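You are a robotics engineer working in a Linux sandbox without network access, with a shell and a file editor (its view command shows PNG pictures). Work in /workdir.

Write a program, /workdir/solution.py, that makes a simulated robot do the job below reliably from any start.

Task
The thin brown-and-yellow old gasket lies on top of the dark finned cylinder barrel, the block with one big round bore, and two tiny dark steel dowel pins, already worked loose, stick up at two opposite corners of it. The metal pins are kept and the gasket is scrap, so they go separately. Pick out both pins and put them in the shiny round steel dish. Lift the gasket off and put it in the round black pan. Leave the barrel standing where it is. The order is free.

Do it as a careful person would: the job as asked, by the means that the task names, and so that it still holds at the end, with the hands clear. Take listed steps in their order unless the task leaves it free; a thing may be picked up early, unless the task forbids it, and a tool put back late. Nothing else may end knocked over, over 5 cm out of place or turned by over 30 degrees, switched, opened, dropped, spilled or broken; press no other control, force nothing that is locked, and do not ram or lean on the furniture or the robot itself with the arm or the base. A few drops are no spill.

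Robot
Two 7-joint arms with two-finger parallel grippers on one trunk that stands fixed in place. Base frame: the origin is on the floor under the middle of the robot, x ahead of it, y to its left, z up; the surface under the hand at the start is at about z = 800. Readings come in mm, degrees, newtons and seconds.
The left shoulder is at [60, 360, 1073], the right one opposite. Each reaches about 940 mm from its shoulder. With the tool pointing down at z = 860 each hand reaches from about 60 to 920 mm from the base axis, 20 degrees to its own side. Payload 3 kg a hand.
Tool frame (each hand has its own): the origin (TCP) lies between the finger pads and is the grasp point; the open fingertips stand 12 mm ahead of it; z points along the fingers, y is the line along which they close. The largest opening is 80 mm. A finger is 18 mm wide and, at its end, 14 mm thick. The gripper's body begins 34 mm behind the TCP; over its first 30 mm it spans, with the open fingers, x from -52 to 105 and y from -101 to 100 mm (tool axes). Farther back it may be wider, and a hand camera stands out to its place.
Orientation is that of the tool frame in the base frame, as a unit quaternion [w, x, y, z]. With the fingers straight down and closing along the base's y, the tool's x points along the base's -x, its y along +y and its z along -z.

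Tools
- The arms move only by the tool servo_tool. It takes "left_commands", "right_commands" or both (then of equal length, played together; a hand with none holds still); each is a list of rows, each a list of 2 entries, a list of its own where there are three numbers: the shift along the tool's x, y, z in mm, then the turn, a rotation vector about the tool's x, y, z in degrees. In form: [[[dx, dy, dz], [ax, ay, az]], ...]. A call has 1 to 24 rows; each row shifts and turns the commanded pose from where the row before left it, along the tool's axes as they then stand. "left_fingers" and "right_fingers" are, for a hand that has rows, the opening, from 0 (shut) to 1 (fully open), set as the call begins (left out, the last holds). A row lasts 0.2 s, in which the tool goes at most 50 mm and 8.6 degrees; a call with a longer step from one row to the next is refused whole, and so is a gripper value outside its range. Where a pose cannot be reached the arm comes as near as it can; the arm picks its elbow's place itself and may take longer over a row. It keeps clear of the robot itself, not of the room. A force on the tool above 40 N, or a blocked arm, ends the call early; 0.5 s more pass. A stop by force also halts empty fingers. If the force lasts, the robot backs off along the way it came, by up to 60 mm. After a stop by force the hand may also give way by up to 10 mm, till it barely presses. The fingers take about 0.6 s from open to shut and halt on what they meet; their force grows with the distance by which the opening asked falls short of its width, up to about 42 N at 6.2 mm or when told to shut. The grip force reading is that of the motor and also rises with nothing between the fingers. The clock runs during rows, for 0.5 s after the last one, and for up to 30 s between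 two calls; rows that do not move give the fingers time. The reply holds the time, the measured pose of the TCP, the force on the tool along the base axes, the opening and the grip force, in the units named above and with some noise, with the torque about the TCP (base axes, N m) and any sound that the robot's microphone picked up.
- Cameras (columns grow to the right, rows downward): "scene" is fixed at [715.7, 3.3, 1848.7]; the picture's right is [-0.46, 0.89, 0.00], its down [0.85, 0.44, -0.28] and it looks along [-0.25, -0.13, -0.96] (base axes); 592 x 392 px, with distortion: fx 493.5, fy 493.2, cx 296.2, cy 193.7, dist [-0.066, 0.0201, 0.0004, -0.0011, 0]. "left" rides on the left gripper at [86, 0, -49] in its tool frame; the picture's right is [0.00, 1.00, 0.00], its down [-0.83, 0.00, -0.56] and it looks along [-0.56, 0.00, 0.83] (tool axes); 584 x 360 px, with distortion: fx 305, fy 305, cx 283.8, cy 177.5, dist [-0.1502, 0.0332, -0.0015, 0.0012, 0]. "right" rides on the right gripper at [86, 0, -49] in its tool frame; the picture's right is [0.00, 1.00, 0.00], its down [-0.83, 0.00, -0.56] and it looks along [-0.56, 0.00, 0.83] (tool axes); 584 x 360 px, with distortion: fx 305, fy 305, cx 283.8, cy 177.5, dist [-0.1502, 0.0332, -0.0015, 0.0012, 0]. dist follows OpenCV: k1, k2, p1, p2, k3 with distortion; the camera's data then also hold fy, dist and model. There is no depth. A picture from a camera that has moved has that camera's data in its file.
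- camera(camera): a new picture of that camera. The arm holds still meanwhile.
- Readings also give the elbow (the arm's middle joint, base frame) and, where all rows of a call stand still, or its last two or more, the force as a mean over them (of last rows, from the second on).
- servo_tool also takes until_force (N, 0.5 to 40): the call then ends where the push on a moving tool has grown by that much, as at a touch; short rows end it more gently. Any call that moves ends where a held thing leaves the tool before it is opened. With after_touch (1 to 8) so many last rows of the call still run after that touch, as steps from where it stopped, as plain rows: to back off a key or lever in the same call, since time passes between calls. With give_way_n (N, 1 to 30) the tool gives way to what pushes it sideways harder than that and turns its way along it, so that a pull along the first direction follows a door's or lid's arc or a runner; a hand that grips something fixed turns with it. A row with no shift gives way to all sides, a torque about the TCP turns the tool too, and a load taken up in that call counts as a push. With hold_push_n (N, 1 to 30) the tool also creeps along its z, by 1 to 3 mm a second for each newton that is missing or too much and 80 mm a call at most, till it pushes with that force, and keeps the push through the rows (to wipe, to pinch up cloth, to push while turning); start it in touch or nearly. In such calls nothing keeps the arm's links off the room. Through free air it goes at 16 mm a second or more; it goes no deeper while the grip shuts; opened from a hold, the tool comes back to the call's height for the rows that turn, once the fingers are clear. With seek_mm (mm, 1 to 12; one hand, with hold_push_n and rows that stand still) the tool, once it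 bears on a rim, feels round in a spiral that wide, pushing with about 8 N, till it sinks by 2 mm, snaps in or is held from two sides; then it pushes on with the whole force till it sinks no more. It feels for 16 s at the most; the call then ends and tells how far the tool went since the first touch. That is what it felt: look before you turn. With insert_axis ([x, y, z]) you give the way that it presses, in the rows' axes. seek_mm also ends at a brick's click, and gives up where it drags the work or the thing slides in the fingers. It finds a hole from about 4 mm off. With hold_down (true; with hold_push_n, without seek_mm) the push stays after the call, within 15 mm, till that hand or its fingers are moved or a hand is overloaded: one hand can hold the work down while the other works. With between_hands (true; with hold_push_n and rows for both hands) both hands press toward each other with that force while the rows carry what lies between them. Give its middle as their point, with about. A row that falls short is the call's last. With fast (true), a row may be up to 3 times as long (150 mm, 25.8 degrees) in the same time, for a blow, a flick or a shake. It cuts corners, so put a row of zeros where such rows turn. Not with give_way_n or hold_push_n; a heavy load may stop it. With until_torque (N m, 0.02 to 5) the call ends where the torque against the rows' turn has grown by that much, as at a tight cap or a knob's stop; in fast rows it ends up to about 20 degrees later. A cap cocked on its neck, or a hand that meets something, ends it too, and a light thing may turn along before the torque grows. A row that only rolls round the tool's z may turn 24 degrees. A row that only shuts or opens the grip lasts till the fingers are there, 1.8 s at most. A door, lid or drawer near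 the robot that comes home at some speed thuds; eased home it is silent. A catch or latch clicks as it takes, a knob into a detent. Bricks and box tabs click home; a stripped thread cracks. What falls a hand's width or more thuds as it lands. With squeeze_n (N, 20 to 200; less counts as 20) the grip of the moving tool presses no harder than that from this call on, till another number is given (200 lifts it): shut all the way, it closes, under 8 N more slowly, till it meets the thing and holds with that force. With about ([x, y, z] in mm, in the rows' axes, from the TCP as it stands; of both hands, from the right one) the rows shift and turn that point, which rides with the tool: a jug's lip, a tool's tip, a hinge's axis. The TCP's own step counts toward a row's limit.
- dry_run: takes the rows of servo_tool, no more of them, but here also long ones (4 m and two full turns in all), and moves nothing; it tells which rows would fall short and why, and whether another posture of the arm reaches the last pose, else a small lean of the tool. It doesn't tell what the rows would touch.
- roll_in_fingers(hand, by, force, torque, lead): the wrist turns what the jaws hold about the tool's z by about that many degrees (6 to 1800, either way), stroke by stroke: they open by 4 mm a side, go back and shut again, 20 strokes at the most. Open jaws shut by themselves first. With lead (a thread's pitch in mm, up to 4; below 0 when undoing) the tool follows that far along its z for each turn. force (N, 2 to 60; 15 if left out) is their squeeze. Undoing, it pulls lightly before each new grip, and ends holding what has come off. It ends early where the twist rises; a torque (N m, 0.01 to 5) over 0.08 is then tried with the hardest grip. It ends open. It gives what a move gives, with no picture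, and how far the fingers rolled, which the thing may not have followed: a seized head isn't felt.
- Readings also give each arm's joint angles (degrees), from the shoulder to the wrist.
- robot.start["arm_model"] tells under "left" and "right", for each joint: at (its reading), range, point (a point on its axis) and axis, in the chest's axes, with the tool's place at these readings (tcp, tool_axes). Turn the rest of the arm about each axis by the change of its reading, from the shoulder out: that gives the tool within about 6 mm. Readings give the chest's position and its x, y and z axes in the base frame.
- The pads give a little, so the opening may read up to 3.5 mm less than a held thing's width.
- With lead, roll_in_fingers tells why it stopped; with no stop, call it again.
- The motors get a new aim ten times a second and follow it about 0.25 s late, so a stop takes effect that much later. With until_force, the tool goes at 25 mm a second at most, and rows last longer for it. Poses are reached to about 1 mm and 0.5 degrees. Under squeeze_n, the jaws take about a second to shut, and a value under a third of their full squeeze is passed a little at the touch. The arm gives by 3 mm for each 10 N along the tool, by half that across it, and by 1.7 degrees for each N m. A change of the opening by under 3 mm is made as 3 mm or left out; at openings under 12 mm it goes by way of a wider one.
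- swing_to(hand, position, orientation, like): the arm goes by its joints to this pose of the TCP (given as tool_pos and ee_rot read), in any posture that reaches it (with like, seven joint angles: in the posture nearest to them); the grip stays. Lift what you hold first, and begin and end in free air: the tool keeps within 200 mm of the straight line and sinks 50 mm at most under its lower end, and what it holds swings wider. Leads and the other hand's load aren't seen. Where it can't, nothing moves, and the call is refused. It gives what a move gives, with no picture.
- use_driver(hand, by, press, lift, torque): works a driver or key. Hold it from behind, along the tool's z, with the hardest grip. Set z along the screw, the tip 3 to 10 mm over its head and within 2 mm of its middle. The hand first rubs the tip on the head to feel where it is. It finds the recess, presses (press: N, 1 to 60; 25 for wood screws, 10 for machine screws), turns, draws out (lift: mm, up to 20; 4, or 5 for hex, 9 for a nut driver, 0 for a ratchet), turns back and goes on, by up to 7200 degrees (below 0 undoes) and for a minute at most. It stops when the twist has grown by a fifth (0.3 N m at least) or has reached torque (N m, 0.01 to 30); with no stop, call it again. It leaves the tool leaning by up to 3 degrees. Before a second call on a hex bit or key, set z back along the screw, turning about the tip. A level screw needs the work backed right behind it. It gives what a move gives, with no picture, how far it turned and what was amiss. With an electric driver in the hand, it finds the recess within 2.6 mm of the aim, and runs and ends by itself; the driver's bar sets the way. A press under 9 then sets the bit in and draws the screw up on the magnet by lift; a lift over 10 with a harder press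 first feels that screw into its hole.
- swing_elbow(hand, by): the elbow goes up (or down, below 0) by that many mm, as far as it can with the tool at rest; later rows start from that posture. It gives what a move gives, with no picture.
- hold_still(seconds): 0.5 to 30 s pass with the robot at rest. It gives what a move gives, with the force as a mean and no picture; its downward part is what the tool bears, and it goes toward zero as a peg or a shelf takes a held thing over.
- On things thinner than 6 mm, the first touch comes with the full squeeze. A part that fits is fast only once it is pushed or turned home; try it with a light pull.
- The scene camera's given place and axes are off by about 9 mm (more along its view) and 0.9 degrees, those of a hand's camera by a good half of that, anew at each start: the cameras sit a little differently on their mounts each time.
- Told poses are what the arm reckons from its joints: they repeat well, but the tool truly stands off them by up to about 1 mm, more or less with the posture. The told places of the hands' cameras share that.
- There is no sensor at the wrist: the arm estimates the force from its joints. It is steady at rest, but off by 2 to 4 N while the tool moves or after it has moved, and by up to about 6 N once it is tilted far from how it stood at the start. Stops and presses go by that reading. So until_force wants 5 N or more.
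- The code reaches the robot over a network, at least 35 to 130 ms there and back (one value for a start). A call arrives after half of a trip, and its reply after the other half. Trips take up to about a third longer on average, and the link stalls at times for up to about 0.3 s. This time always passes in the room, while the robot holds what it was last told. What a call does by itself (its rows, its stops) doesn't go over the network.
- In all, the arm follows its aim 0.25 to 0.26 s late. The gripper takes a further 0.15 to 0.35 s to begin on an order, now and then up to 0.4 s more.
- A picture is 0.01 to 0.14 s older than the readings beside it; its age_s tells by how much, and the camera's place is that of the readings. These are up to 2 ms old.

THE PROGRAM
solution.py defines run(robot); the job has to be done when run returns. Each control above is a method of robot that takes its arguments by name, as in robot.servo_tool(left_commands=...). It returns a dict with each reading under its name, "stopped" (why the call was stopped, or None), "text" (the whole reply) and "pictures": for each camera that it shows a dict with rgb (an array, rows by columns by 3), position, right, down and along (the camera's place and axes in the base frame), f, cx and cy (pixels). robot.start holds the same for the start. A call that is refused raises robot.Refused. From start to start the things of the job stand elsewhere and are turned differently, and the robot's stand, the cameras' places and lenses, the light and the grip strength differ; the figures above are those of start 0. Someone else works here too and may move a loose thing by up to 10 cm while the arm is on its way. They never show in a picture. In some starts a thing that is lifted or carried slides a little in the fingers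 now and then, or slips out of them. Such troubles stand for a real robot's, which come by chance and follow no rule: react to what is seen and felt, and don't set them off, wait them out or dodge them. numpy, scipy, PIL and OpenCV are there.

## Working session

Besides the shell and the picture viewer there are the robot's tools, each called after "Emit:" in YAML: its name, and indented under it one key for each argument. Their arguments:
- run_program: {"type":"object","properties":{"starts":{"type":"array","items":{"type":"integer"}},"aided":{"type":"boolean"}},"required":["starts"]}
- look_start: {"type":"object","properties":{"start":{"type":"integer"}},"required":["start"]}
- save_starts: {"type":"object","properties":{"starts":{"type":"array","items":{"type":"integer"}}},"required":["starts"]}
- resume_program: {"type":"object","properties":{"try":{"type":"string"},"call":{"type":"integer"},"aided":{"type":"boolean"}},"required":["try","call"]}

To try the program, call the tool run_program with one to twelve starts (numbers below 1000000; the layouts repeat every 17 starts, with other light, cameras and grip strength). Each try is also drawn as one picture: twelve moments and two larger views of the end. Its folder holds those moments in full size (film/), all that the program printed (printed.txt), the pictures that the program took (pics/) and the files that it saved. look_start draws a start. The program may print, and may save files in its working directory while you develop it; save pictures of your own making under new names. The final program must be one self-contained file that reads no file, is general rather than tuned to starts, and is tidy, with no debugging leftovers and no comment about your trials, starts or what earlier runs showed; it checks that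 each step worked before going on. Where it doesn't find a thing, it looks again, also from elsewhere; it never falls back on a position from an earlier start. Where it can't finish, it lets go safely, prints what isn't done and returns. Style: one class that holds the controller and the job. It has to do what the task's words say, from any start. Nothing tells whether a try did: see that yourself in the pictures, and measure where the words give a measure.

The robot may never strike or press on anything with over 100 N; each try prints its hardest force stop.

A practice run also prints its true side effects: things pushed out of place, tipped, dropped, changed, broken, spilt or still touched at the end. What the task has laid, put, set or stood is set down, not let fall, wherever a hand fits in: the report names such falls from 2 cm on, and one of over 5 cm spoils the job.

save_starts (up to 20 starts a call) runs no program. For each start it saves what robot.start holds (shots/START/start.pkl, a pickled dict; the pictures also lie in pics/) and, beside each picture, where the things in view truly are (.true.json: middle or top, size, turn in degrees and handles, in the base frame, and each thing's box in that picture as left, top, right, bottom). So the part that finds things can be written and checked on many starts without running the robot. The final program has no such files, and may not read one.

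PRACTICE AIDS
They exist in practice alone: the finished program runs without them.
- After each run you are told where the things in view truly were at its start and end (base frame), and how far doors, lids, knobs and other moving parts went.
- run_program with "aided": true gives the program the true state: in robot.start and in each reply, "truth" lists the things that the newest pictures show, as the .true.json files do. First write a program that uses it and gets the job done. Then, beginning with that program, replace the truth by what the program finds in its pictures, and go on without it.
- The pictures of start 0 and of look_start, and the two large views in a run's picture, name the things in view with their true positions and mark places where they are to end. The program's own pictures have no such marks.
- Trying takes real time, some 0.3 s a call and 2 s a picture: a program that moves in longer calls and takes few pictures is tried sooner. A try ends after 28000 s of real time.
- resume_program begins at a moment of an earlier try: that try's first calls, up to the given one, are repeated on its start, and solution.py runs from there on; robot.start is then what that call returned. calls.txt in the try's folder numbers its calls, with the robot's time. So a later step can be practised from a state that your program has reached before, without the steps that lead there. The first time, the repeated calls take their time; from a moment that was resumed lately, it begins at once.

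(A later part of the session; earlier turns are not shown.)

```bash
cd /workdir; cat src/a_head.py src/b_motion.py
```

```text
"""Takes two dowel pins and a gasket off a cylinder barrel: pins to the steel dish, gasket to the black pan.

Lengths are in mm and angles in degrees, in the base frame unless said otherwise. The gasket's own
frame has its origin in the middle of the bore and its first axis toward the chain tunnel; a pose of
the gasket is (x, y, z of its upper face, turn). An edge is (its outward heading, its offset that way).
"""
from contextlib import suppress
from itertools import islice, product

import cv2
import numpy as np
from scipy.ndimage import gaussian_filter1d, maximum_filter
from scipy.optimize import least_squares
from scipy.signal import fftconvolve
from scipy.spatial.transform import Rotation, Slerp

TABLE = 800.0
BARREL_HEIGHT = 88.0
BARREL_BOX = ((-45.5, -56.0), (59.5, 52.0))
PIN_RADIUS, PIN_LENGTH = 4.0, 14.0
# Radius of the rim, its height, radius of the floor, its height.
VESSELS = {"dish": (74.5, 41.0, 63.0, 14.0), "pan": (74.5, 53.0, 60.0, 4.0)}

# The gasket's silver ring and its yellow beads: round ones as (u, v, radius), the others as lines.
RING_RADIUS = 26.4
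ROUND_BEADS = ((24, 26.5, 5.2), (24, -26.5, 5.2), (-24, 26.5, 5.2), (-24, -26.5, 5.2), (22, -41.1, 7))
LINE_BEADS = (
    ((13, -45.6), (10.3, -41.3), (8.4, -35.7), (1.6, -31.8), (-9.5, -31.4), (-18.4, -32.3), (-25, -34.7),
     (-30, -34.2), (-33, -31.7), (-35, -27.4), (-34.8, -23.3), (-33.2, -18.4), (-30.9, -15.2), (-29.4, -6.4),
     (-29.3, 6.5), (-30.2, 14.5), (-33.5, 20.7), (-34.5, 26.6), (-33.7, 30.4), (-30.5, 33.6), (-25.2, 34),
     (-14.5, 31.6), (1.5, 31.2), (10.4, 32.2), (27.4, 38.1), (37.4, 39.1), (49.4, 39)),
    ((57.3, 14.4), (58.5, 9.6), (62.6, 6.7), (64.1, 4), (64.4, -0.9), (62.6, -4.4), (59, -7.7), (57.2, -13)),
    ((50, -36), (38.3, -36.1), (34.5, -34.7), (33.1, -32), (33, 31.1), (34, 33.9), (36.6, 35.6), (50, 36)),
)
GASKET_MIDDLE, GASKET_RADIUS, GASKET_THICKNESS = np.array([11.5, -1.5]), 57.0, 1.2
GASKET_LOBES = ((-26, 25), (-26, -25), (40, 30), (22, -39), (55, 0))

SIDE = {"left": 1, "right": -1}
SHOULDER = np.array([60.0, 360.0, 1073.0])
PLATE_FRONT, PLATE_TOP = 165.0, 740.0  # the plate that the arms stand on
PARKED = np.array([420.0, 470.0, 1150.0])
CAMERA_AT, CAMERA_ALONG = np.array([86.0, 0.0, -49.0]), np.array([-0.5623, 0.0, 0.8269])
FINGER_TIP = 12.7
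FULL_OPENING, PIN_OPENING, GASKET_OPENING, DRAG_OPENING = 80.0, 26.0, 30.0, 40.0
# Parts of the hand as (half width along y, outline in x and z): body, wrist, side box, camera on its stalk.
HAND_PARTS = ((101, ((-32, -100), (-22, -34), (22, -34), (32, -100))),
              (46, ((-46, -150), (-46, -100), (46, -100), (46, -150))),
              (19, ((-53, -78), (-53, -39), (-22, -39))),
              (16, ((30, -83), (73, -61), (73, -53), (96, -37), (107, -55), (85, -72))))
FINGER_OUTLINE = ((0, -5), (0, FINGER_TIP), (14, FINGER_TIP), (14, -5), (27, -34))
# Joint angles that tell the arm's postures apart: one for pointing down, three for pointing ahead.
DOWN_POSTURE = [0, -20, 0, 125, 0, 70, 0]
AHEAD_POSTURES = ([45, 20, -10, 125, -120, 35, 55], [-53, -67, 106, 160, -6, -25, 0], [-20, 20, 10, 125, 120, 35, -130])
TRAVEL_HEIGHT, SWING_HEIGHT = TABLE + 115, TABLE + 280

# Where to look for things, as (x, y, distance), and from which sides to look closely, as (inward yaw, pitch).
SURVEY = ((700, -40, 400), (680, -330, 460), (560, 250, 380), (450, -300, 360), (500, -10, 320), (700, 80, 320),
          (480, 420, 360), (720, -140, 300), (740, 400, 400), (620, -560, 380), (400, 150, 320))
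VIEWS = ((-50, 22), (0, 0), (80, 0), (35, 15), (-40, 0), (40, -15), (0, -20), (-40, -20))

UP = np.array([0.0, 0.0, 1.0])
STILL = [[0, 0, 0], [0, 0, 0]]


class GasketJob:
    """Moves the arms, reads the pictures and does the job. A step that cannot be done raises RuntimeError."""

    def __init__(self, robot):
        self.robot, self.now = robot, robot.start
        self.mount = {hand: np.zeros(6) for hand in SIDE}
        self.marks, self.normals, self.on_ring = self.gasket_marks()
        self.body = np.vstack([self.prism(*part) for part in HAND_PARTS])
        self.barrel = None  # the pose of the gasket where it belongs on the barrel
        self.gasket = None
        self.vessels = {}
        self.table_edge = None
        self.standing = []  # feet of the pins that stand on the barrel
        self.in_dish = []  # places of the pins in the dish, from its middle
        self.lost_at = []  # places where a pin left the fingers, the latest first
        self.likenesses = []  # places where the gasket's marks look like a pin
        self.missed = []  # places where the fingers found no pin

    # ------------------------------------------------------------------ poses: (position, axes as columns)

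    @staticmethod
    def level(heading):
        return np.array([np.cos(np.radians(heading)), np.sin(np.radians(heading)), 0.0])

    @staticmethod
    def pointing_down(yaw, pitch=0.0):
        """With no yaw the camera is on the robot's side; pitch lifts it and turns the fingers under it."""
        return Rotation.from_euler("ZY", [yaw, 180 + pitch], degrees=True).as_matrix()

    def pointing_ahead(self, hand, heading, slope):
        """One finger above the other, sloping down along the heading, with the camera on the outer side."""
        along = np.cos(np.radians(slope)) * self.level(heading) - np.sin(np.radians(slope)) * UP
        across = SIDE[hand] * self.level(heading + 90)
        return np.column_stack([across, np.cross(along, across), along])

    @staticmethod
    def yaws(hand, yaw, period):
        """The yaws a period apart that the wrist can take, the easiest first."""
        strain = lambda angle: abs(angle + 35 * SIDE[hand])
        return sorted((angle for angle in yaw + np.arange(-360, 361, period) if strain(angle) <= 100), key=strain)

    @staticmethod
    def bearing(hand, point):
        """The heading from the hand's shoulder to a point."""
        return np.degrees(np.arctan2(point[1] - SIDE[hand] * SHOULDER[1], point[0] - SHOULDER[0]))

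    def pose(self, hand):
        return (np.array(self.now[f"{hand}_tool_pos"], float),
                Rotation.from_quat(np.roll(self.now[f"{hand}_ee_rot"], -1)).as_matrix())

    # ------------------------------------------------------------------ room for the hand

    @staticmethod
    def points_along(corners, spacing):
        corners = np.array(corners, float)
        legs = [np.linspace(a, b, int(np.linalg.norm(b - a) / spacing) + 2)[1:] for a, b in zip(corners, corners[1:])]
        return np.vstack([corners[0]] + legs)

    def prism(self, half_width, outline):
        return np.array([(x, y, z) for x, z in self.points_along(outline, 7)
                         for y in np.linspace(-half_width, half_width, half_width // 4 + 2)])

    def finger_points(self, opening):
        finger = self.prism(9, FINGER_OUTLINE)[:, (1, 0, 2)] + (0, opening / 2, 0)
        return np.vstack([finger, finger * (1, -1, 1)])

    def floor(self, name):
        """The middle of a vessel's floor."""
        return np.append(self.vessels[name][:2], TABLE + VESSELS[name][3])

    def beyond(self, edge, points):
        """How far points lie outside an edge."""
        return points[..., :2] @ self.level(edge[0])[:2] - edge[1]

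    def over_barrel(self, points, margin):
        uv = self.to_gasket(self.barrel, points)
        return np.all((uv > np.array(BARREL_BOX[0]) - margin) & (uv < np.array(BARREL_BOX[1]) + margin), -1)

    def relief(self, points, margin=0.0):
        """The height of the highest known thing within the margin of each point."""
        distance = lambda middle: np.linalg.norm(points[..., :2] - middle[:2], axis=-1)
        height = np.full(points.shape[:-1], TABLE)
        if self.table_edge is not None:
            height = np.where(self.beyond(self.table_edge, points) > margin,
                              np.where(points[..., 0] < PLATE_FRONT + margin, PLATE_TOP, 0), height)
        for name, middle in self.vessels.items():
            rim, rim_height, floor, floor_height = VESSELS[name]
            inside = TABLE + np.interp(distance(middle) + margin, (floor, rim - 3), (floor_height, rim_height))
            height = np.where(distance(middle) < rim + 2 + margin, inside, height)
        if self.barrel is not None:
            height = np.where(self.over_barrel(points, margin), self.barrel[2], height)
        for foot in self.standing:
            height = np.where(distance(foot) < PIN_RADIUS + margin, foot[2] + PIN_LENGTH, height)
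        return height

    def gap(self, pose, tool_points, margin=5.0):
        """The least height of these points of the hand over the known things."""
        points = pose[0] + tool_points @ pose[1].T
        return np.min(points[:, 2] - self.relief(points, margin))

    def has_room(self, pose, opening, tight=False):
        """Whether the fingers at most touch what is under them, and the body is clear or, if tight, does the same."""
        margin, least = (2.5, -3) if tight else (5.0, 4)
        return self.gap(pose, self.body, margin) > least and self.gap(pose, self.finger_points(opening), margin / 2) > -4

    # ------------------------------------------------------------------ moving

    def rows(self, hand, poses, step, turn):
        """Rows that lead straight from the hand's present pose through these poses."""
        rows, (position, axes) = [], self.pose(hand)
        for end, end_axes in poses:
            rotation = Rotation.from_matrix(axes.T @ end_axes).as_rotvec(degrees=True)
            count = int(np.ceil(max(np.linalg.norm(end - position) / step, np.linalg.norm(rotation) / turn, 0.01)))
            for index in range(count):
                turned = axes @ Rotation.from_rotvec(rotation * index / count, degrees=True).as_matrix()
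                rows.append([((end - position) @ turned / count).tolist(), (rotation / count).tolist()])
            position, axes = end, end_axes
        return rows

    def reaches(self, hand, poses):
        reply = self.robot.dry_run(**{f"{hand}_commands": self.rows(hand, poses, 4000, 360)})
        return "every row is in reach" in reply["text"]

    def play(self, hand, rows, opening=None, **options):
        """Plays rows until they end or the robot stops them. True if they all ran."""
        if opening is not None:
            options[f"{hand}_fingers"] = opening / FULL_OPENING
        for first in range(0, len(rows), 24):
            self.now = self.robot.servo_tool(**{f"{hand}_commands": rows[first:first + 24]}, **options)
            if self.now["stopped"]:
                return False
        return True

    def follow(self, hand, poses, step=40.0, opening=None, **options):
        """Moves through the poses. True if the hand arrived at the last one."""
        ran = self.play(hand, self.rows(hand, poses, step, 8.0), opening, **options)
        position, axes = self.pose(hand)
        askew = np.degrees(Rotation.from_matrix(axes.T @ poses[-1][1]).magnitude())
        return ran and np.linalg.norm(position - poses[-1][0]) < 5 and askew < 3

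    def shift(self, hand, by, step=15.0):
        position, axes = self.pose(hand)
        return self.follow(hand, [(position + by, axes)], step)

    def grip(self, hand, opening):
        self.play(hand, [STILL] * 4, opening, squeeze_n=20)

    def turning(self, hand, pose, count):
        """So many axes from the hand's to those of a pose. A wide turn goes by the middle of the wrist's range."""
        stages = [self.pose(hand)[1], pose[1]]
        if Rotation.from_matrix(stages[0].T @ stages[1]).magnitude() > np.radians(100):
            stages.insert(1, self.pointing_down(self.bearing(hand, pose[0])))
        return Slerp(np.linspace(0, 1, len(stages)), Rotation.from_matrix(stages))(np.linspace(0, 1, count)).as_matrix()

    def safe_height(self, axes):
        """The height of the TCP at which the whole hand passes over everything on the table."""
        return TRAVEL_HEIGHT - np.min(np.vstack([self.body, self.finger_points(FULL_OPENING)]) @ axes[2])

    def way_over(self, hand, pose):
        """Poses that lead to this one at a safe height."""
        stages = zip(np.linspace(self.pose(hand)[0], pose[0], 5), self.turning(hand, pose, 5))
        return [(np.append(point[:2], max(point[2], self.safe_height(axes))), axes) for point, axes in stages] + [pose]

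    def travel(self, hand, pose, opening=None):
        """Goes to a pose over the things on the table. False, without moving, where it is out of reach."""
        way = self.way_over(hand, pose)
        return self.reaches(hand, way) and self.follow(hand, way, opening=opening)

    def swing(self, hand, pose, posture):
        """Rises, and goes by the joints to a pose high over the table. True if the arm could."""
        self.shift(hand, UP * max(SWING_HEIGHT - self.pose(hand)[0][2], 0), 30.0)
        try:
            self.now = self.robot.swing_to(hand=hand, position=pose[0].tolist(), like=posture,
                                           orientation=np.roll(Rotation.from_matrix(pose[1]).as_quat(), 1).tolist())
        except self.robot.Refused:
            return False
        return not self.now["stopped"]

    def park(self, hand):
        pose = (PARKED * (1, SIDE[hand], 1), self.pointing_down(-20 * SIDE[hand]))
        position, axes = self.pose(hand)
        if np.linalg.norm(position - pose[0]) < 20:
            return
        wrist_is_down = abs(self.now[f"{hand}_joint angles"][4]) < 60 and axes[2, 2] < -0.85
        if not (wrist_is_down and self.travel(hand, pose) or self.swing(hand, pose, DOWN_POSTURE)):
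            raise RuntimeError(f"the {hand} hand cannot get out of the way")

    def work_with(self, hand):
        self.park("left" if hand == "right" else "right")

    def lower(self, hand, position, past=0.0):
        """Lowers the hand to a position, or so far past it, and eases off where it touches on the way.

        Gives whether it touched, and how far above the position it came to rest.
        """
        axes = self.pose(hand)[1]
        for _ in range(2):
            if self.follow(hand, [(position + 5 * UP, axes)], 5.0, until_force=6):
                self.follow(hand, [(position - past * UP, axes)], 1.5, until_force=5)
            touched, height = bool(self.now["stopped"]), self.pose(hand)[0][2] - position[2]
            if touched:
                self.shift(hand, 2.5 * UP)
            if height < 6:
                break
        return touched, height
```

```bash
cd /workdir; cat src/c_vision.py src/c_w_pins.py
```

```text
    # ------------------------------------------------------------------ pictures

    @staticmethod
    def prepare(picture, camera):
        """Adds a picture's grey and yellow channels and its camera's nominal axes."""
        rgb = picture["rgb"].astype(np.float32)
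        left, _, right = np.linalg.svd(np.array([picture["right"], picture["down"], picture["along"]]).T)
        balanced = rgb * (rgb.mean() / rgb.mean((0, 1)))
        return dict(picture, camera=camera, axes=left @ right, grey=rgb.mean(2),
                    yellow=balanced[..., :2].mean(2) - balanced[..., 2])

    def camera_pose(self, picture, mount=None):
        mount = self.mount[picture["camera"]] if mount is None else mount
        axes = picture["axes"]
        return picture["position"] + axes @ mount[:3], axes @ Rotation.from_rotvec(mount[3:], degrees=True).as_matrix()

    def project(self, picture, points):
        """The pixels of points, and which of them the picture shows clear of the fingers."""
        origin, axes = self.camera_pose(picture)
        local = (points - origin) @ axes
        depth = np.maximum(local[..., 2], 1.0)
        x, y = local[..., 0] / depth, local[..., 1] / depth
        k1, k2, p1, p2, k3 = picture["dist"]
        r2 = np.minimum(x * x + y * y, 4.0)
        gain = 1 + r2 * (k1 + r2 * (k2 + r2 * k3))
        column = picture["f"] * (x * gain + 2 * p1 * x * y + p2 * (r2 + 2 * x * x)) + picture["cx"]
        row = picture["fy"] * (y * gain + p1 * (r2 + 2 * y * y) + 2 * p2 * x * y) + picture["cy"]
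        rows, columns = picture["grey"].shape
        shown = (r2 < 2.5) & (column > 1) & (column < columns - 2) & (row > 1) & (row < rows - 2)
        if picture["camera"] != "scene":
            shown &= y < 0.29
        return column.astype(np.float32), row.astype(np.float32), shown

    def sample(self, picture, channel, points):
        """A channel's values at a two-dimensional array of points, and which of them are shown."""
        column, row, shown = self.project(picture, points)
        return cv2.remap(picture[channel], column, row, cv2.INTER_LINEAR, borderMode=cv2.BORDER_REPLICATE), shown

    @staticmethod
    def grid(middle, z, half, step):
        """A level square of points; rows run along x and columns along y."""
        offsets = step * np.arange(-round(half / step), round(half / step) + 1)
        x, y = np.meshgrid(middle[0] + offsets, middle[1] + offsets, indexing="ij")
        return np.stack([x, y, np.full_like(x, z)], -1)

    @staticmethod
    def edge_field(grey, shown, blur=1.0, floor=0.02):
        """Each pixel's edge as a complex number: twice its direction, and up to 1 for its clearness."""
        smooth = np.log(cv2.GaussianBlur(grey, (0, 0), blur) + 15)
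        along_x, along_y = np.gradient(smooth)
        return (along_x + 1j * along_y) ** 2 / (along_x ** 2 + along_y ** 2 + floor ** 2) * shown

    @staticmethod
    def peaks(score, spacing, least, count):
        """The indices of the highest local maxima, the best first."""
        found = np.argwhere((score == maximum_filter(score, spacing)) & (score > least))
        return sorted(map(tuple, found), key=lambda index: -score[index])[:count]

    def circle_support(self, picture, middle, z, half, step, radius):
        """For each point of a grid, how well the picture's edges bear out a level circle round it."""
        pad = step * round(radius / step + 4)
        grey, shown = self.sample(picture, "grey", self.grid(middle, z, step * round(half / step) + pad, step))
        offsets = self.grid((0, 0), 0, pad, step) @ (1, 1j, 0)
        ring = np.exp(-0.5 * ((np.abs(offsets) - radius) / (1.3 * step)) ** 2)
        ring /= ring.sum()
        support = fftconvolve(self.edge_field(grey, shown), ring * np.exp(-2j * np.angle(offsets)), "valid").real
        return support / np.maximum(fftconvolve(shown.astype(float), ring, "valid"), 0.6)

    # ------------------------------------------------------------------ finding the gasket

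    def bore_hints(self, picture, middle, half):
        """Places at the barrel's height, off the known vessels, that show a ring round something dark."""
        square = (middle, TABLE + BARREL_HEIGHT, half, 2.0)
        points = self.grid(*square)
        grey, shown = self.sample(picture, "grey", points)
        dark = cv2.blur((shown & (grey < 0.35 * np.median(grey[shown]))).astype(np.float32), (15, 15))
        score = self.circle_support(picture, *square, RING_RADIUS) * dark * (self.relief(points, 25.0) == TABLE)
        return [points[index] for index in self.peaks(score, 31, 0.42, 2)]

    @staticmethod
    def gasket_marks():
        """Points along the ring and the beads, their normals, and which of them are the ring's."""
        points, normals = [], []
        for u, v, radius in ((0, 0, RING_RADIUS),) + ROUND_BEADS:
            angles = np.linspace(0, 2 * np.pi, int(2.5 * radius), endpoint=False)
            normals.append(np.column_stack([np.cos(angles), np.sin(angles)]))
            points.append((u, v) + radius * normals[-1])
        for line in LINE_BEADS:
            for start, end in zip(np.array(line[:-1]), np.array(line[1:])):
                length = np.linalg.norm(end - start)
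                count = max(1, round(length / 2.5))
                points.append(start + np.outer((np.arange(count) + 0.5) / count, end - start))
                normals.append(np.tile([end[1] - start[1], start[0] - end[0]], (count, 1)) / length)
        return np.vstack(points), np.vstack(normals), np.arange(sum(map(len, points))) < len(points[0])

    @staticmethod
    def from_gasket(pose, uv):
        uv = np.asarray(uv, float)
        cos, sin = np.cos(np.radians(pose[3])), np.sin(np.radians(pose[3]))
        u, v = uv[..., 0], uv[..., 1]
        return np.stack([pose[0] + cos * u - sin * v, pose[1] + sin * u + cos * v, pose[2] + 0 * u], -1)

    @staticmethod
    def to_gasket(pose, points):
        cos, sin = np.cos(np.radians(pose[3])), np.sin(np.radians(pose[3]))
        return (np.asarray(points)[..., :2] - pose[:2]) @ np.array([[cos, -sin], [sin, cos]])

    def trace_gasket(self, picture, pose, reach):
        """Seeks each mark across its line. Gives the marks found, their rays and their offsets."""
        offsets = np.arange(-reach - 3, reach + 3.01, 0.1)
        across = self.from_gasket(pose, self.marks[:, None] + offsets[:, None] * self.normals[:, None])
        yellow, shown = self.sample(picture, "yellow", across)
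        grey, _ = self.sample(picture, "grey", across)
        ridges = np.where(self.on_ring[:, None], -gaussian_filter1d(grey, 11, order=2) * 11 ** 2,
                          -gaussian_filter1d(yellow, 6, order=2) * 6 ** 2)[:, 30:-30]
        best, strength = ridges.argmax(1), ridges.max(1)
        usual = np.where(self.on_ring, np.median(strength[self.on_ring]), np.median(strength[~self.on_ring]))
        found = np.flatnonzero(shown.all(1) & (best > 0) & (best < ridges.shape[1] - 1) & (strength > 0.4 * usual))
        origin, axes = self.camera_pose(picture)
        return found, (across[found, best[found] + 30] - origin) @ axes, offsets[best[found] + 30]

    def misfit(self, picture, trace, pose, mount=None):
        """How far the traced rays pass beside the marks of a gasket at this pose."""
        found, rays, _ = trace
        origin, axes = self.camera_pose(picture, mount)
        rays = rays @ axes.T
        hits = origin + rays * ((pose[2] - origin[2]) / rays[:, 2:])
        return ((self.to_gasket(pose, hits) - self.marks[found]) * self.normals[found]).sum(1)

    def fit_gasket(self, picture, pose, z, slack):
        """Refines a rough pose. Gives it, the share of the marks that fit, and their trace."""
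        for reach in (2.5, 1.5, 1.5):
            trace = self.trace_gasket(picture, pose, reach)
            if len(trace[0]) < 40:
                return pose, 0.0, trace
            misfit = lambda p: self.misfit(picture, trace, p)
            pose = least_squares(lambda p: np.append(misfit(p), 0.3 * (p[2] - z) / (slack + 0.01)), pose,
                                 loss="soft_l1", f_scale=0.3).x
        return pose, np.sum(np.abs(misfit(pose)) < 0.6) / len(self.marks), trace

    def find_gasket(self, picture, middle, z, half, slack=0.0):
        """The best fit of a gasket that lies level within slack of the height z: (pose, share, trace)."""
        best = (None, 0.0, None)
        origin, _ = self.camera_pose(picture)
        turns = np.arange(-180, 180, 2.0)
        beads = np.array([self.from_gasket((0, 0, 0, turn), self.marks[~self.on_ring]) for turn in turns])
        ridges = dict(picture, yellow=np.clip(picture["yellow"] - cv2.GaussianBlur(picture["yellow"], (0, 0), 3), -4, 4))
        square = (middle, z, half, 1.0)
        for index in self.peaks(self.circle_support(picture, *square, RING_RADIUS), 9, 0.15, 4):
            circle = self.grid(*square)[index]
            centres = [circle + shift + rise * (origin - circle) / (origin[2] - z)
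                       for shift in self.grid((0, 0), 0, 1.5, 1.5).reshape(-1, 3)
                       for rise in np.unique(slack * np.linspace(-1, 1, 7))]
            scores = np.array([np.mean(np.prod(self.sample(ridges, "yellow", centre + beads), 0), 1) for centre in centres])
            centre, turn = np.unravel_index(scores.argmax(), scores.shape)
            best = max(best, self.fit_gasket(picture, np.append(centres[centre], turns[turn]), z, slack), key=lambda fit: fit[1])
            if best[1] > 0.65:
                break
        return best

    def calibrate(self, pictures, fits):
        """Corrects one camera's mount by its several views of the gasket, and gives the gasket's pose.

        Each view may be off by itself, as the arm's reckoning is. Also gives the worst view's share of
        fitting marks, which is low where the gasket moved between the views.
        """
        camera, traces = pictures[0]["camera"], [fit[2] for fit in fits]
        spread = np.concatenate([[3.5, 3.5, 7, 0.35, 0.35, 0.35], np.tile([0.4, 0.4, 0.4, 0.1], len(fits))])
        guess = np.concatenate([fits[0][0], self.mount[camera], np.zeros(4 * len(fits))])

        def errors(p):
            misfits = np.concatenate([self.misfit(picture, trace, p[:4] + own, p[4:10])
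                                      for picture, trace, own in zip(pictures, traces, p[10:].reshape(-1, 4))])
            return np.append(2 * misfits / (1 + (misfits / 0.3) ** 2) ** 0.35, p[4:] / spread)

        for _ in range(2):
            guess = least_squares(errors, guess).x
            self.mount[camera] = guess[4:10]
            traces = [self.trace_gasket(picture, guess[:4], 2.0) for picture in pictures]
        return guess[:4], min(np.sum(np.abs(trace[2]) < 1.2) / len(self.marks) for trace in traces)

    # ------------------------------------------------------------------ finding vessels, edges and pins

    def find_vessel(self, picture, name, middle, half):
        """The middle of the dish's or the pan's rim, or None: rim and floor show, with light or dark between."""
        rim, height, floor, floor_height = VESSELS[name]
        support = (self.circle_support(picture, middle, TABLE + height, half, 2.0, rim)
                   + self.circle_support(picture, middle, TABLE + floor_height, half, 2.0, floor))
        spokes = np.array([self.level(heading) for heading in range(0, 360, 5)])
        for index in self.peaks(support, 61, 0.85 if name == "dish" else 1.1, 4):
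            centre = self.grid(middle, TABLE + height, half, 2.0)[index]
            inside, inside_shown = self.sample(picture, "grey", centre + np.arange(5, 71, 3.0)[:, None, None] * spokes)
            outside, outside_shown = self.sample(picture, "grey", centre + np.arange(85, 125, 4.0)[:, None, None] * spokes)
            if inside_shown.mean() > 0.2 and outside_shown.mean() > 0.1:
                lightness = np.median(inside[inside_shown]) / np.median(outside[outside_shown])
                if lightness > 0.75 if name == "dish" else lightness < 0.55:
                    return centre
        return None

    def find_table_edge(self, pictures, middle, half):
        """The straight edge across the robot's front that all views show at the table's height, and how clearly."""
        best = (None, 0.0)
        for outward in np.arange(174, 186.1, 0.5):
            points = self.from_gasket((*middle[:2], TABLE, outward), self.grid((0, 0), 0, half, 1.0))
            clearness = []
            for picture in pictures:
                grey, shown = self.sample(picture, "grey", points)
                slope = gaussian_filter1d(np.log(grey + 15), 1.2, 0, order=1)
                line = np.abs(np.sum(shown * slope / np.hypot(slope, 0.01), 1)) / np.maximum(shown.sum(1), 0.6 * half)
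                clearness.append(gaussian_filter1d(line, 1.5))
            score = np.min(clearness, 0)
            best = max(best, ((outward, points[score.argmax(), 0] @ self.level(outward)), score.max()), key=lambda fit: fit[1])
        return best

    def sample_in_sight(self, picture, points):
        """The grey values at a grid of points, and which of them show past the barrel and the vessels."""
        grey, shown = self.sample(picture, "grey", points)
        origin, _ = self.camera_pose(picture)
        coarse = points[::4, ::4, None]
        rays = coarse + (origin - coarse) * np.arange(0, BARREL_HEIGHT, 5)[:, None] / (origin[2] - coarse[..., 2:])
        clear = np.all(self.relief(rays, 4.0) < rays[..., 2], -1)
        return grey, shown & np.kron(clear, np.ones((4, 4), bool))[:len(points), :len(points)]

    def standing_scores(self, picture, points, step):
        """How much each point looks like a pin's upper end: a dark hole in a ring that is lighter all round."""
        grey, shown = self.sample_in_sight(picture, points)
        grey = np.log(grey + 10)
        hole = cv2.GaussianBlur(grey, (0, 0), 1.2 / step)
        ring = cv2.GaussianBlur(cv2.dilate(grey, np.ones((3, 3))), (0, 0), 0.5 / step)
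        shifts = np.round(3.5 / step * np.exp(2j * np.pi * np.arange(12) / 12))
        rises = np.sort([np.roll(ring, (int(shift.real), int(shift.imag)), (0, 1)) for shift in shifts], 0) - hole
        return np.where(shown, np.arcsinh(rises[1] / 0.25), np.nan)

    def lying_scores(self, picture, points, step, turns):
        """For each turn, how much each point looks like a lying pin: stripes that stop at two ends."""
        grey, shown = self.sample_in_sight(picture, points)
        field = self.edge_field(grey, shown, 1.0, 0.03)
        offsets = self.grid((0, 0), 0, 16, step)
        scores = []
        for turn in turns:
            along, across = np.abs(self.to_gasket(np.array([0, 0, 0, turn]), offsets)).transpose(2, 0, 1)
            lengthwise = -(field * np.exp(-2j * np.radians(turn))).real
            body, ends = (along < 6) & (across < 4.5), (np.abs(along - 7) < 1.1) & (across < 3)
            beyond, beside = (np.abs(along - 12) < 3) & (across < 4.5), (along < 6) & (np.abs(across - 8) < 2)
            mean = lambda image, zone: cv2.filter2D(image.astype(np.float32), -1, zone / zone.sum())
            scores.append(mean(lengthwise, body) - 0.5 * mean(lengthwise, ends)
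                          - 0.6 * mean(np.maximum(lengthwise, 0), beyond) - 0.4 * mean(np.maximum(lengthwise, 0), beside))
        return np.where(shown, np.array(scores) / 0.35, np.nan)

    def find_pins(self, pictures, middle, z, half):
        """Pins on a surface at the height z, as (score, foot, turn): the turn is None where one stands.

        A score of 1 is a clear pin. It counts the mean and the worst of the views that show the place.
        """
        def agreed(scores):
            scores = np.ma.masked_invalid(scores)
            enough = scores.count(0) >= min(2, len(pictures))
            return np.where(enough, ((scores.mean(0) + scores.min(0)) / 2).filled(0), 0)

        step, turns = 0.5, np.arange(0, 180, 15)
        feet = self.grid(middle, z, half + 16, step)
        standing = agreed([self.standing_scores(picture, feet + PIN_LENGTH * UP, step) for picture in pictures])
        lying = agreed([self.lying_scores(picture, feet + PIN_RADIUS * UP, step, turns) for picture in pictures])
        score = np.maximum(standing, lying.max(0)) * (np.abs(feet - feet.mean((0, 1))).max(2) <= half)
        return [(score[index], feet[index], None if standing[index] >= score[index] else turns[lying[(slice(None),) + index].argmax()])
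                for index in self.peaks(score, int(17 / step), 0.3, 8)]
```

```bash
cd /workdir; cat src/d_look.py src/e_pins.py
```

```text
    # ------------------------------------------------------------------ looking

    def picture(self, hand):
        self.play(hand, [STILL])
        return self.prepare(self.robot.camera(camera=hand)["pictures"][hand], hand)

    def look(self, hand, target, distance, axes, opening=FULL_OPENING):
        """A picture of the target from that distance, or from as near as is safe. None if out of reach."""
        position = np.array(target[:3], float) - axes @ (distance * CAMERA_ALONG + CAMERA_AT)
        sight = axes @ CAMERA_ALONG
        position += sight * max(self.safe_height(axes) - position[2], 0) / sight[2]
        return self.picture(hand) if self.travel(hand, (position, axes), opening) else None

    def views(self, hand, target, distance, count=3, first=0):
        """Pictures of the target from different sides. An arm that reaches too few starts afresh from its rest."""
        for afresh in (False, True):
            if afresh:
                self.park(hand)
            pictures = (self.look(hand, target, distance, self.pointing_down(-SIDE[hand] * yaw, pitch))
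                        for yaw, pitch in VIEWS[first:] + VIEWS[:first])
            pictures = list(islice(filter(None, pictures), count))
            if len(pictures) >= (1 if afresh else min(count, 2)):
                return pictures
        raise RuntimeError(f"the {hand} hand cannot look at {np.round(target[:3])}")

    def survey(self):
        """Looks over the table from more and more places until the barrel, the dish and the pan are found."""
        for x, y, distance in SURVEY:
            hand = "left" if y > 0 else "right"
            self.work_with(hand)
            picture, = self.views(hand, (x, y, TABLE), distance, count=1, first=3)
            hints = {name: self.find_vessel(picture, name, (x, y), 380) for name in VESSELS if name not in self.vessels}
            for name, hint in hints.items():
                if hint is not None:
                    self.vessels[name] = hint
                    if not self.see_vessel(hand, name):
                        del self.vessels[name]
            if self.barrel is None and any(self.see_gasket(hand, hint, slack=12)
                                           for hint in self.bore_hints(picture, (x, y), 330)):
                self.barrel = self.gasket
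            if self.barrel is not None and len(self.vessels) == len(VESSELS):
                return
        missing = [name for name in VESSELS if name not in self.vessels] + ["barrel"] * (self.barrel is None)
        raise RuntimeError("not found: the " + " and the ".join(missing))

    def see_vessel(self, hand, name, axes=None):
        """Finds a vessel again near where it was, from farther and farther. Axes keep a loaded hand as it is."""
        for index, distance in enumerate((250, 310, 380)):
            if axes is None:
                picture, = self.views(hand, self.vessels[name], distance, count=1, first=3 + index)
            else:
                picture = self.look(hand, self.vessels[name], distance, axes, opening=None)
            found = None if picture is None else self.find_vessel(picture, name, self.vessels[name], 150)
            if found is not None:
                self.vessels[name] = found
                return True
        return False

    def vessel_stays(self, hand, name):
        """Whether two pictures from where the hand is, a second apart, show a vessel in its known place.

        Where they do not, its new place is sought.
        """
        for pause in (0, 4):
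            self.play(hand, [STILL] * pause)
            known, found = self.vessels[name], self.find_vessel(self.picture(hand), name, self.vessels[name], 110)
            if found is None:
                self.see_vessel(hand, name, self.pose(hand)[1])
                return False
            self.vessels[name] = found
            if np.linalg.norm(found - known) > 5:
                return False
        return True

    def see_gasket(self, hand, near, half=60, slack=0.0):
        """Finds the gasket lying level near a place, at that place's height."""
        for first in (1, 3):
            picture, = self.views(hand, near, 170 + half / 2, count=1, first=first)
            pose, share, _ = self.find_gasket(picture, near, near[2], half, slack)
            if share > 0.55:
                self.gasket = pose
                return True
        return False

    def seek_gasket(self, hand, near):
        """Finds the gasket that was lost near a place, on the table or back on the barrel."""
        for index, offset in enumerate([np.zeros(3)] * 2 + [150 * self.level(heading) for heading in range(0, 360, 90)]):
            with suppress(RuntimeError):
                picture, = self.views(hand, np.append((near + offset)[:2], TABLE), 300, count=1, first=(3 + index) % 6)
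                for z in (TABLE + GASKET_THICKNESS, self.barrel[2]):
                    pose, share, _ = self.find_gasket(picture, near + offset, z, 160)
                    if share > 0.4 and self.see_gasket(hand, pose):
                        return True
        return False

    def see_table_edge(self, hand):
        """Finds the table's edge between the robot and the nearest of the things."""
        nearest = min(thing[0] for thing in (self.barrel, self.gasket, *self.vessels.values()))
        middle = np.array([(PLATE_FRONT + nearest) / 2, 60.0 * SIDE[hand], TABLE])
        for first in (0, 3):
            edge, clearness = self.find_table_edge(self.views(hand, middle, 300, first=first), middle,
                                                   max(nearest - middle[0], 100))
            if clearness > 0.35:
                self.table_edge = edge
                return
        raise RuntimeError("the table's edge is not seen")

    def inspect_barrel(self, hand):
        """Measures the barrel by its gasket, and this hand's camera with it. Gives the pictures."""
        for attempt in range(4):
            pictures = self.views(hand, self.barrel, 160, first=attempt)
            fits = [self.find_gasket(picture, self.barrel, self.barrel[2], 110, slack=12) for picture in pictures]
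            good = [(picture, fit) for picture, fit in zip(pictures, fits) if fit[1] > 0.5]
            if len(good) >= 2:
                mount = self.mount[hand]
                pose, share = self.calibrate(*zip(*good))
                if share > 0.45 and np.linalg.norm(pose[:2] - self.barrel[:2]) < 25:
                    self.barrel = self.gasket = pose
                    return pictures
                self.mount[hand] = mount
            self.barrel = good[-1][1][0] if good else None
            if not good:
                self.survey()
                self.work_with(hand)
        raise RuntimeError("the barrel cannot be measured")

    # ------------------------------------------------------------------ the pins

    def holds_pin(self, hand):
        return 4.5 < self.now[f"{hand}_grip_width"] < PIN_LENGTH + 3

    def untried(self, pins):
        """Those pins at places that have not been gripped in vain twice."""
        return [pin for pin in pins if sum(np.linalg.norm(pin[1] - place) < 8 for place in self.missed) < 2]

    def pin_on_barrel(self, hand):
        """The clearest pin on the barrel. What else looks like one while both are accounted for is noted."""
        pictures, self.standing = self.inspect_barrel(hand), []
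        pins = self.find_pins(pictures, self.from_gasket(self.barrel, GASKET_MIDDLE), self.barrel[2], 60)
        pins = [pin for pin in pins if self.over_barrel(pin[1], 0)]
        self.standing = [foot for score, foot, turn in pins if turn is None and score > 1.5]
        if len(self.standing) + len(self.in_dish) == 2:
            self.likenesses += [foot for score, foot, _ in pins if score <= 1.5]
        least = lambda foot: 1.5 if any(np.linalg.norm(foot - place) < 6 for place in self.likenesses) else 0.9
        return next((pin for pin in self.untried(pins) if pin[0] > least(pin[1])), None)

    def dish_is_full(self, hand, first):
        """Looks where the dish shows pins. True if it shows both."""
        if not self.see_vessel(hand, "dish"):
            raise RuntimeError("the dish is gone")
        floor = self.floor("dish")
        pins = self.find_pins(self.views(hand, floor, 190, first=first), floor, floor[2], 62)
        self.in_dish = [foot - floor for score, foot, _ in pins if score > 0.8 and np.linalg.norm(foot - floor) < 62][:2]
        return len(self.in_dish) == 2

    def stray_pin(self, hand, middle, first):
        """A pin on the table or in the pan around a place: hints from a wide view, checked from close by."""
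        wide = self.views(hand, np.append(middle[:2], TABLE), 270, count=1, first=first)
        hints = self.untried(self.find_pins(wide, middle, TABLE, 130))
        for _, hint, _ in [pin for pin in hints if pin[0] > 0.8 and self.relief(pin[1]) < TABLE + 8][:3]:
            pins = self.untried(self.find_pins(self.views(hand, hint, 190), hint, float(self.relief(hint)), 20))
            if pins and pins[0][0] > 0.7:
                return pins[0]
        return None

    def pins_to_try(self, hand, just_lost):
        """Pins outside the dish, from the likeliest places on. A place is seen afresh after each grip in vain."""
        if just_lost:
            yield from iter(lambda: self.stray_pin(hand, self.lost_at[0], 3), None)
        if (just_lost or len(self.in_dish) == 2) and self.dish_is_full(hand, 0):
            return
        yield from iter(lambda: self.pin_on_barrel(hand), None)
        if self.dish_is_full(hand, 3):
            return
        offsets = [np.zeros(3)] * 3 + [170 * self.level(heading) for heading in range(0, 360, 45)]
        for (index, offset), centre in product(enumerate(offsets), self.lost_at[:2] or [self.barrel[:3]]):
            with suppress(RuntimeError):
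                yield from iter(lambda: self.stray_pin(hand, centre + offset, 2 * index % len(VIEWS)), None)
        raise RuntimeError("a pin is not to be found, or lies where the fingers cannot take it")

    def pin_poses(self, hand, foot, turn):
        """Poses with room at which the fingertips touch down on both sides of a pin, the easiest first."""
        def effort(choice):
            yaw, pitch, off_middle, tight = choice
            strain = abs((yaw - self.bearing(hand, foot) + 180) % 360 - 180)
            askew = 0 if turn is None else abs((yaw - turn + 90) % 180 - 90)
            return 0.15 * strain + min(3 * askew, 15 + 3 * (90 - askew)) + abs(pitch) + 5 * abs(off_middle) + 40 * tight

        choices = product(range(0, 360, 15), (0, 12, -12, 22, -22, 30, 38), (0, 5, -5), (False, True))
        fingers = self.finger_points(0)
        for yaw, pitch, off_middle, tight in sorted(choices, key=effort):
            axes, on_tip = self.pointing_down(yaw, pitch), off_middle - np.clip(pitch / 3, -8, 8)
            position = foot - axes @ (on_tip, 0, FINGER_TIP)
            position[2] = foot[2] - np.min(fingers @ axes[2])
            if abs(on_tip) <= 8 and self.has_room((position, axes), PIN_OPENING, tight):
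                yield position, axes

    def pick_pin(self, hand, foot, turn):
        """Takes a pin and lifts it clear. True if the fingers hold it."""
        self.standing = [other for other in self.standing if np.linalg.norm(other - foot) > 8]
        for position, axes in islice(self.pin_poses(hand, foot, turn), 60):
            hover = (position + 28 * UP, axes)
            if self.reaches(hand, self.way_over(hand, hover) + [(position, axes)]):
                break
        else:
            return False
        # A standing pin is taken clear of what it stands on; for a lying one the fingertips feel for the surface.
        aim, past = (position + 3.5 * UP, 0) if turn is None else (position, 4)
        if self.travel(hand, hover, PIN_OPENING) and self.lower(hand, aim, past)[1] < 4:
            self.grip(hand, 0)
            if not self.holds_pin(hand):
                self.grip(hand, PIN_OPENING)
        self.follow(hand, [(position + 23 * UP, axes)], 5.0)
        return self.holds_pin(hand)

    def dish_pose(self, hand, avoid):
        """A pose at which the fingertips touch the dish's floor, clear of these places from its middle."""
        floor = self.floor("dish")
        outward = self.bearing(hand, floor)
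        for pitch in (0, -12, -22, 15):
            axes = self.pointing_down(outward, pitch)
            for along, across in ((-28, 0), (2, 0), (30, 0), (0, 22), (0, -22), (-24, 18), (-24, -18)):
                spot = along * self.level(outward) + across * self.level(outward + 90)
                pose = (floor + spot - axes[:, 2] * FINGER_TIP + UP * 9 * abs(axes[2, 0]), axes)
                beyond = (pose[0] + 8 * self.level(outward), axes)
                if (all(np.any(np.abs((place - spot) @ axes[:, :2]) > (22, 40)) for place in avoid)
                        and self.has_room(pose, PIN_OPENING) and self.reaches(hand, self.way_over(hand, beyond))):
                    return pose
        raise RuntimeError("no free spot of the dish is in reach")

    def ways_round(self, start, goal):
        """Lists of corners from start to goal, first those that keep off the barrel's openings and the pan."""
        low, high = np.array(BARREL_BOX[0]) - 85, np.array(BARREL_BOX[1]) + 85
        corners = self.from_gasket(self.barrel, (low, (high[0], low[1]), high, (low[0], high[1])))[:, :2]
        u, v = self.to_gasket(self.barrel, start)
        exits = self.from_gasket(self.barrel, ((low[0], v), (high[0], v), (u, low[1]), (u, high[1])))[:, :2]
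        detours = [[]] + [[corners[(first + sense * index) % 4] for index in range(count)]
                          for first in range(4) for sense, count in ((1, 1), (1, 2), (-1, 2))]

        def cost(way):
            path = self.points_along(way, 6)
            distance = lambda middle: np.linalg.norm(path - middle[:2], axis=1)
            behind = self.over_barrel(path, 100) & (path[:, 0] > self.barrel[0] + 70)
            risk = (1 + 3 * behind + sum(4 * self.over_barrel(path, margin) for margin in (0, 10, 20, 40, 60))
                    + 10 * (distance(self.vessels["pan"]) < 110) + 100 * (distance(self.barrel) < RING_RADIUS + 5))
            return risk[1:] @ np.linalg.norm(np.diff(path, axis=0), axis=1)

        return sorted(([start[:2], *exit_, *detour, goal[:2]] for exit_ in [[]] + list(exits[:, None]) for detour in detours),
                      key=cost)

    def carry_pin(self, hand, pose):
        """Carries the pin low over the table to above the pose. True if it arrived there."""
        hull = np.vstack([self.body, self.finger_points(2 * PIN_RADIUS)])
        for way in self.ways_round(self.pose(hand)[0], pose[0])[:20]:
            path = self.points_along(way, 12)
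            turned = self.turning(hand, pose, len(path))
            least = np.array([max(TABLE + 50, 12 - self.gap((np.append(point, 0), turn), hull, 12.0))
                              for point, turn in zip(path, turned)])
            least[-1] = max(least[-1], TABLE + 72)
            steps = np.arange(len(path))
            heights = np.max(least - 6.0 * np.abs(steps[:, None] - steps), 1)
            poses = [(np.append(point, z), turn) for point, z, turn in zip(path, heights, turned)]
            if self.reaches(hand, poses[:-1:len(poses) // 23 + 1] + poses[-1:]):
                return self.follow(hand, poses, 14.0)
        return self.travel(hand, (pose[0] + 45 * UP, pose[1]))

    def place_pin(self, hand):
        """Sets the pin down on the dish's floor. False where it leaves the fingers before that."""
        avoid = list(self.in_dish)
        for attempt in range(8):
            position, axes = self.dish_pose(hand, avoid)
            ready = self.carry_pin(hand, (position, axes)) and (attempt > 3 or self.vessel_stays(hand, "dish"))
            if ready and self.holds_pin(hand):
                touched, height = self.lower(hand, position + 3 * UP, 9)
                spot = (position - self.vessels["dish"]) * (1, 1, 0)
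                if touched and height < 8 and self.holds_pin(hand):
                    self.grip(hand, PIN_OPENING)
                    self.in_dish.append(spot)
                    self.shift(hand, 45 * UP)
                    return True
                avoid = self.in_dish + [spot]
            if not self.holds_pin(hand):
                return False
        raise RuntimeError("a pin cannot be set down in the dish")

    def take_next_pin(self, hand, just_lost):
        """True once the fingers hold a pin, False where the dish shows both."""
        for _, foot, turn in islice(self.pins_to_try(hand, just_lost), 12):
            if self.pick_pin(hand, foot, turn):
                return True
            self.missed.append(foot)
            self.park(hand)
        if len(self.in_dish) < 2:
            raise RuntimeError("a pin cannot be gripped")
        return False

    def move_pins(self, hand):
        self.work_with(hand)
        just_lost = False
        for _ in range(10):
            if not self.take_next_pin(hand, just_lost):
                return
            just_lost = not self.place_pin(hand)
            if just_lost:
                self.lost_at.insert(0, self.pose(hand)[0])
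        raise RuntimeError("the pins keep getting away")
```

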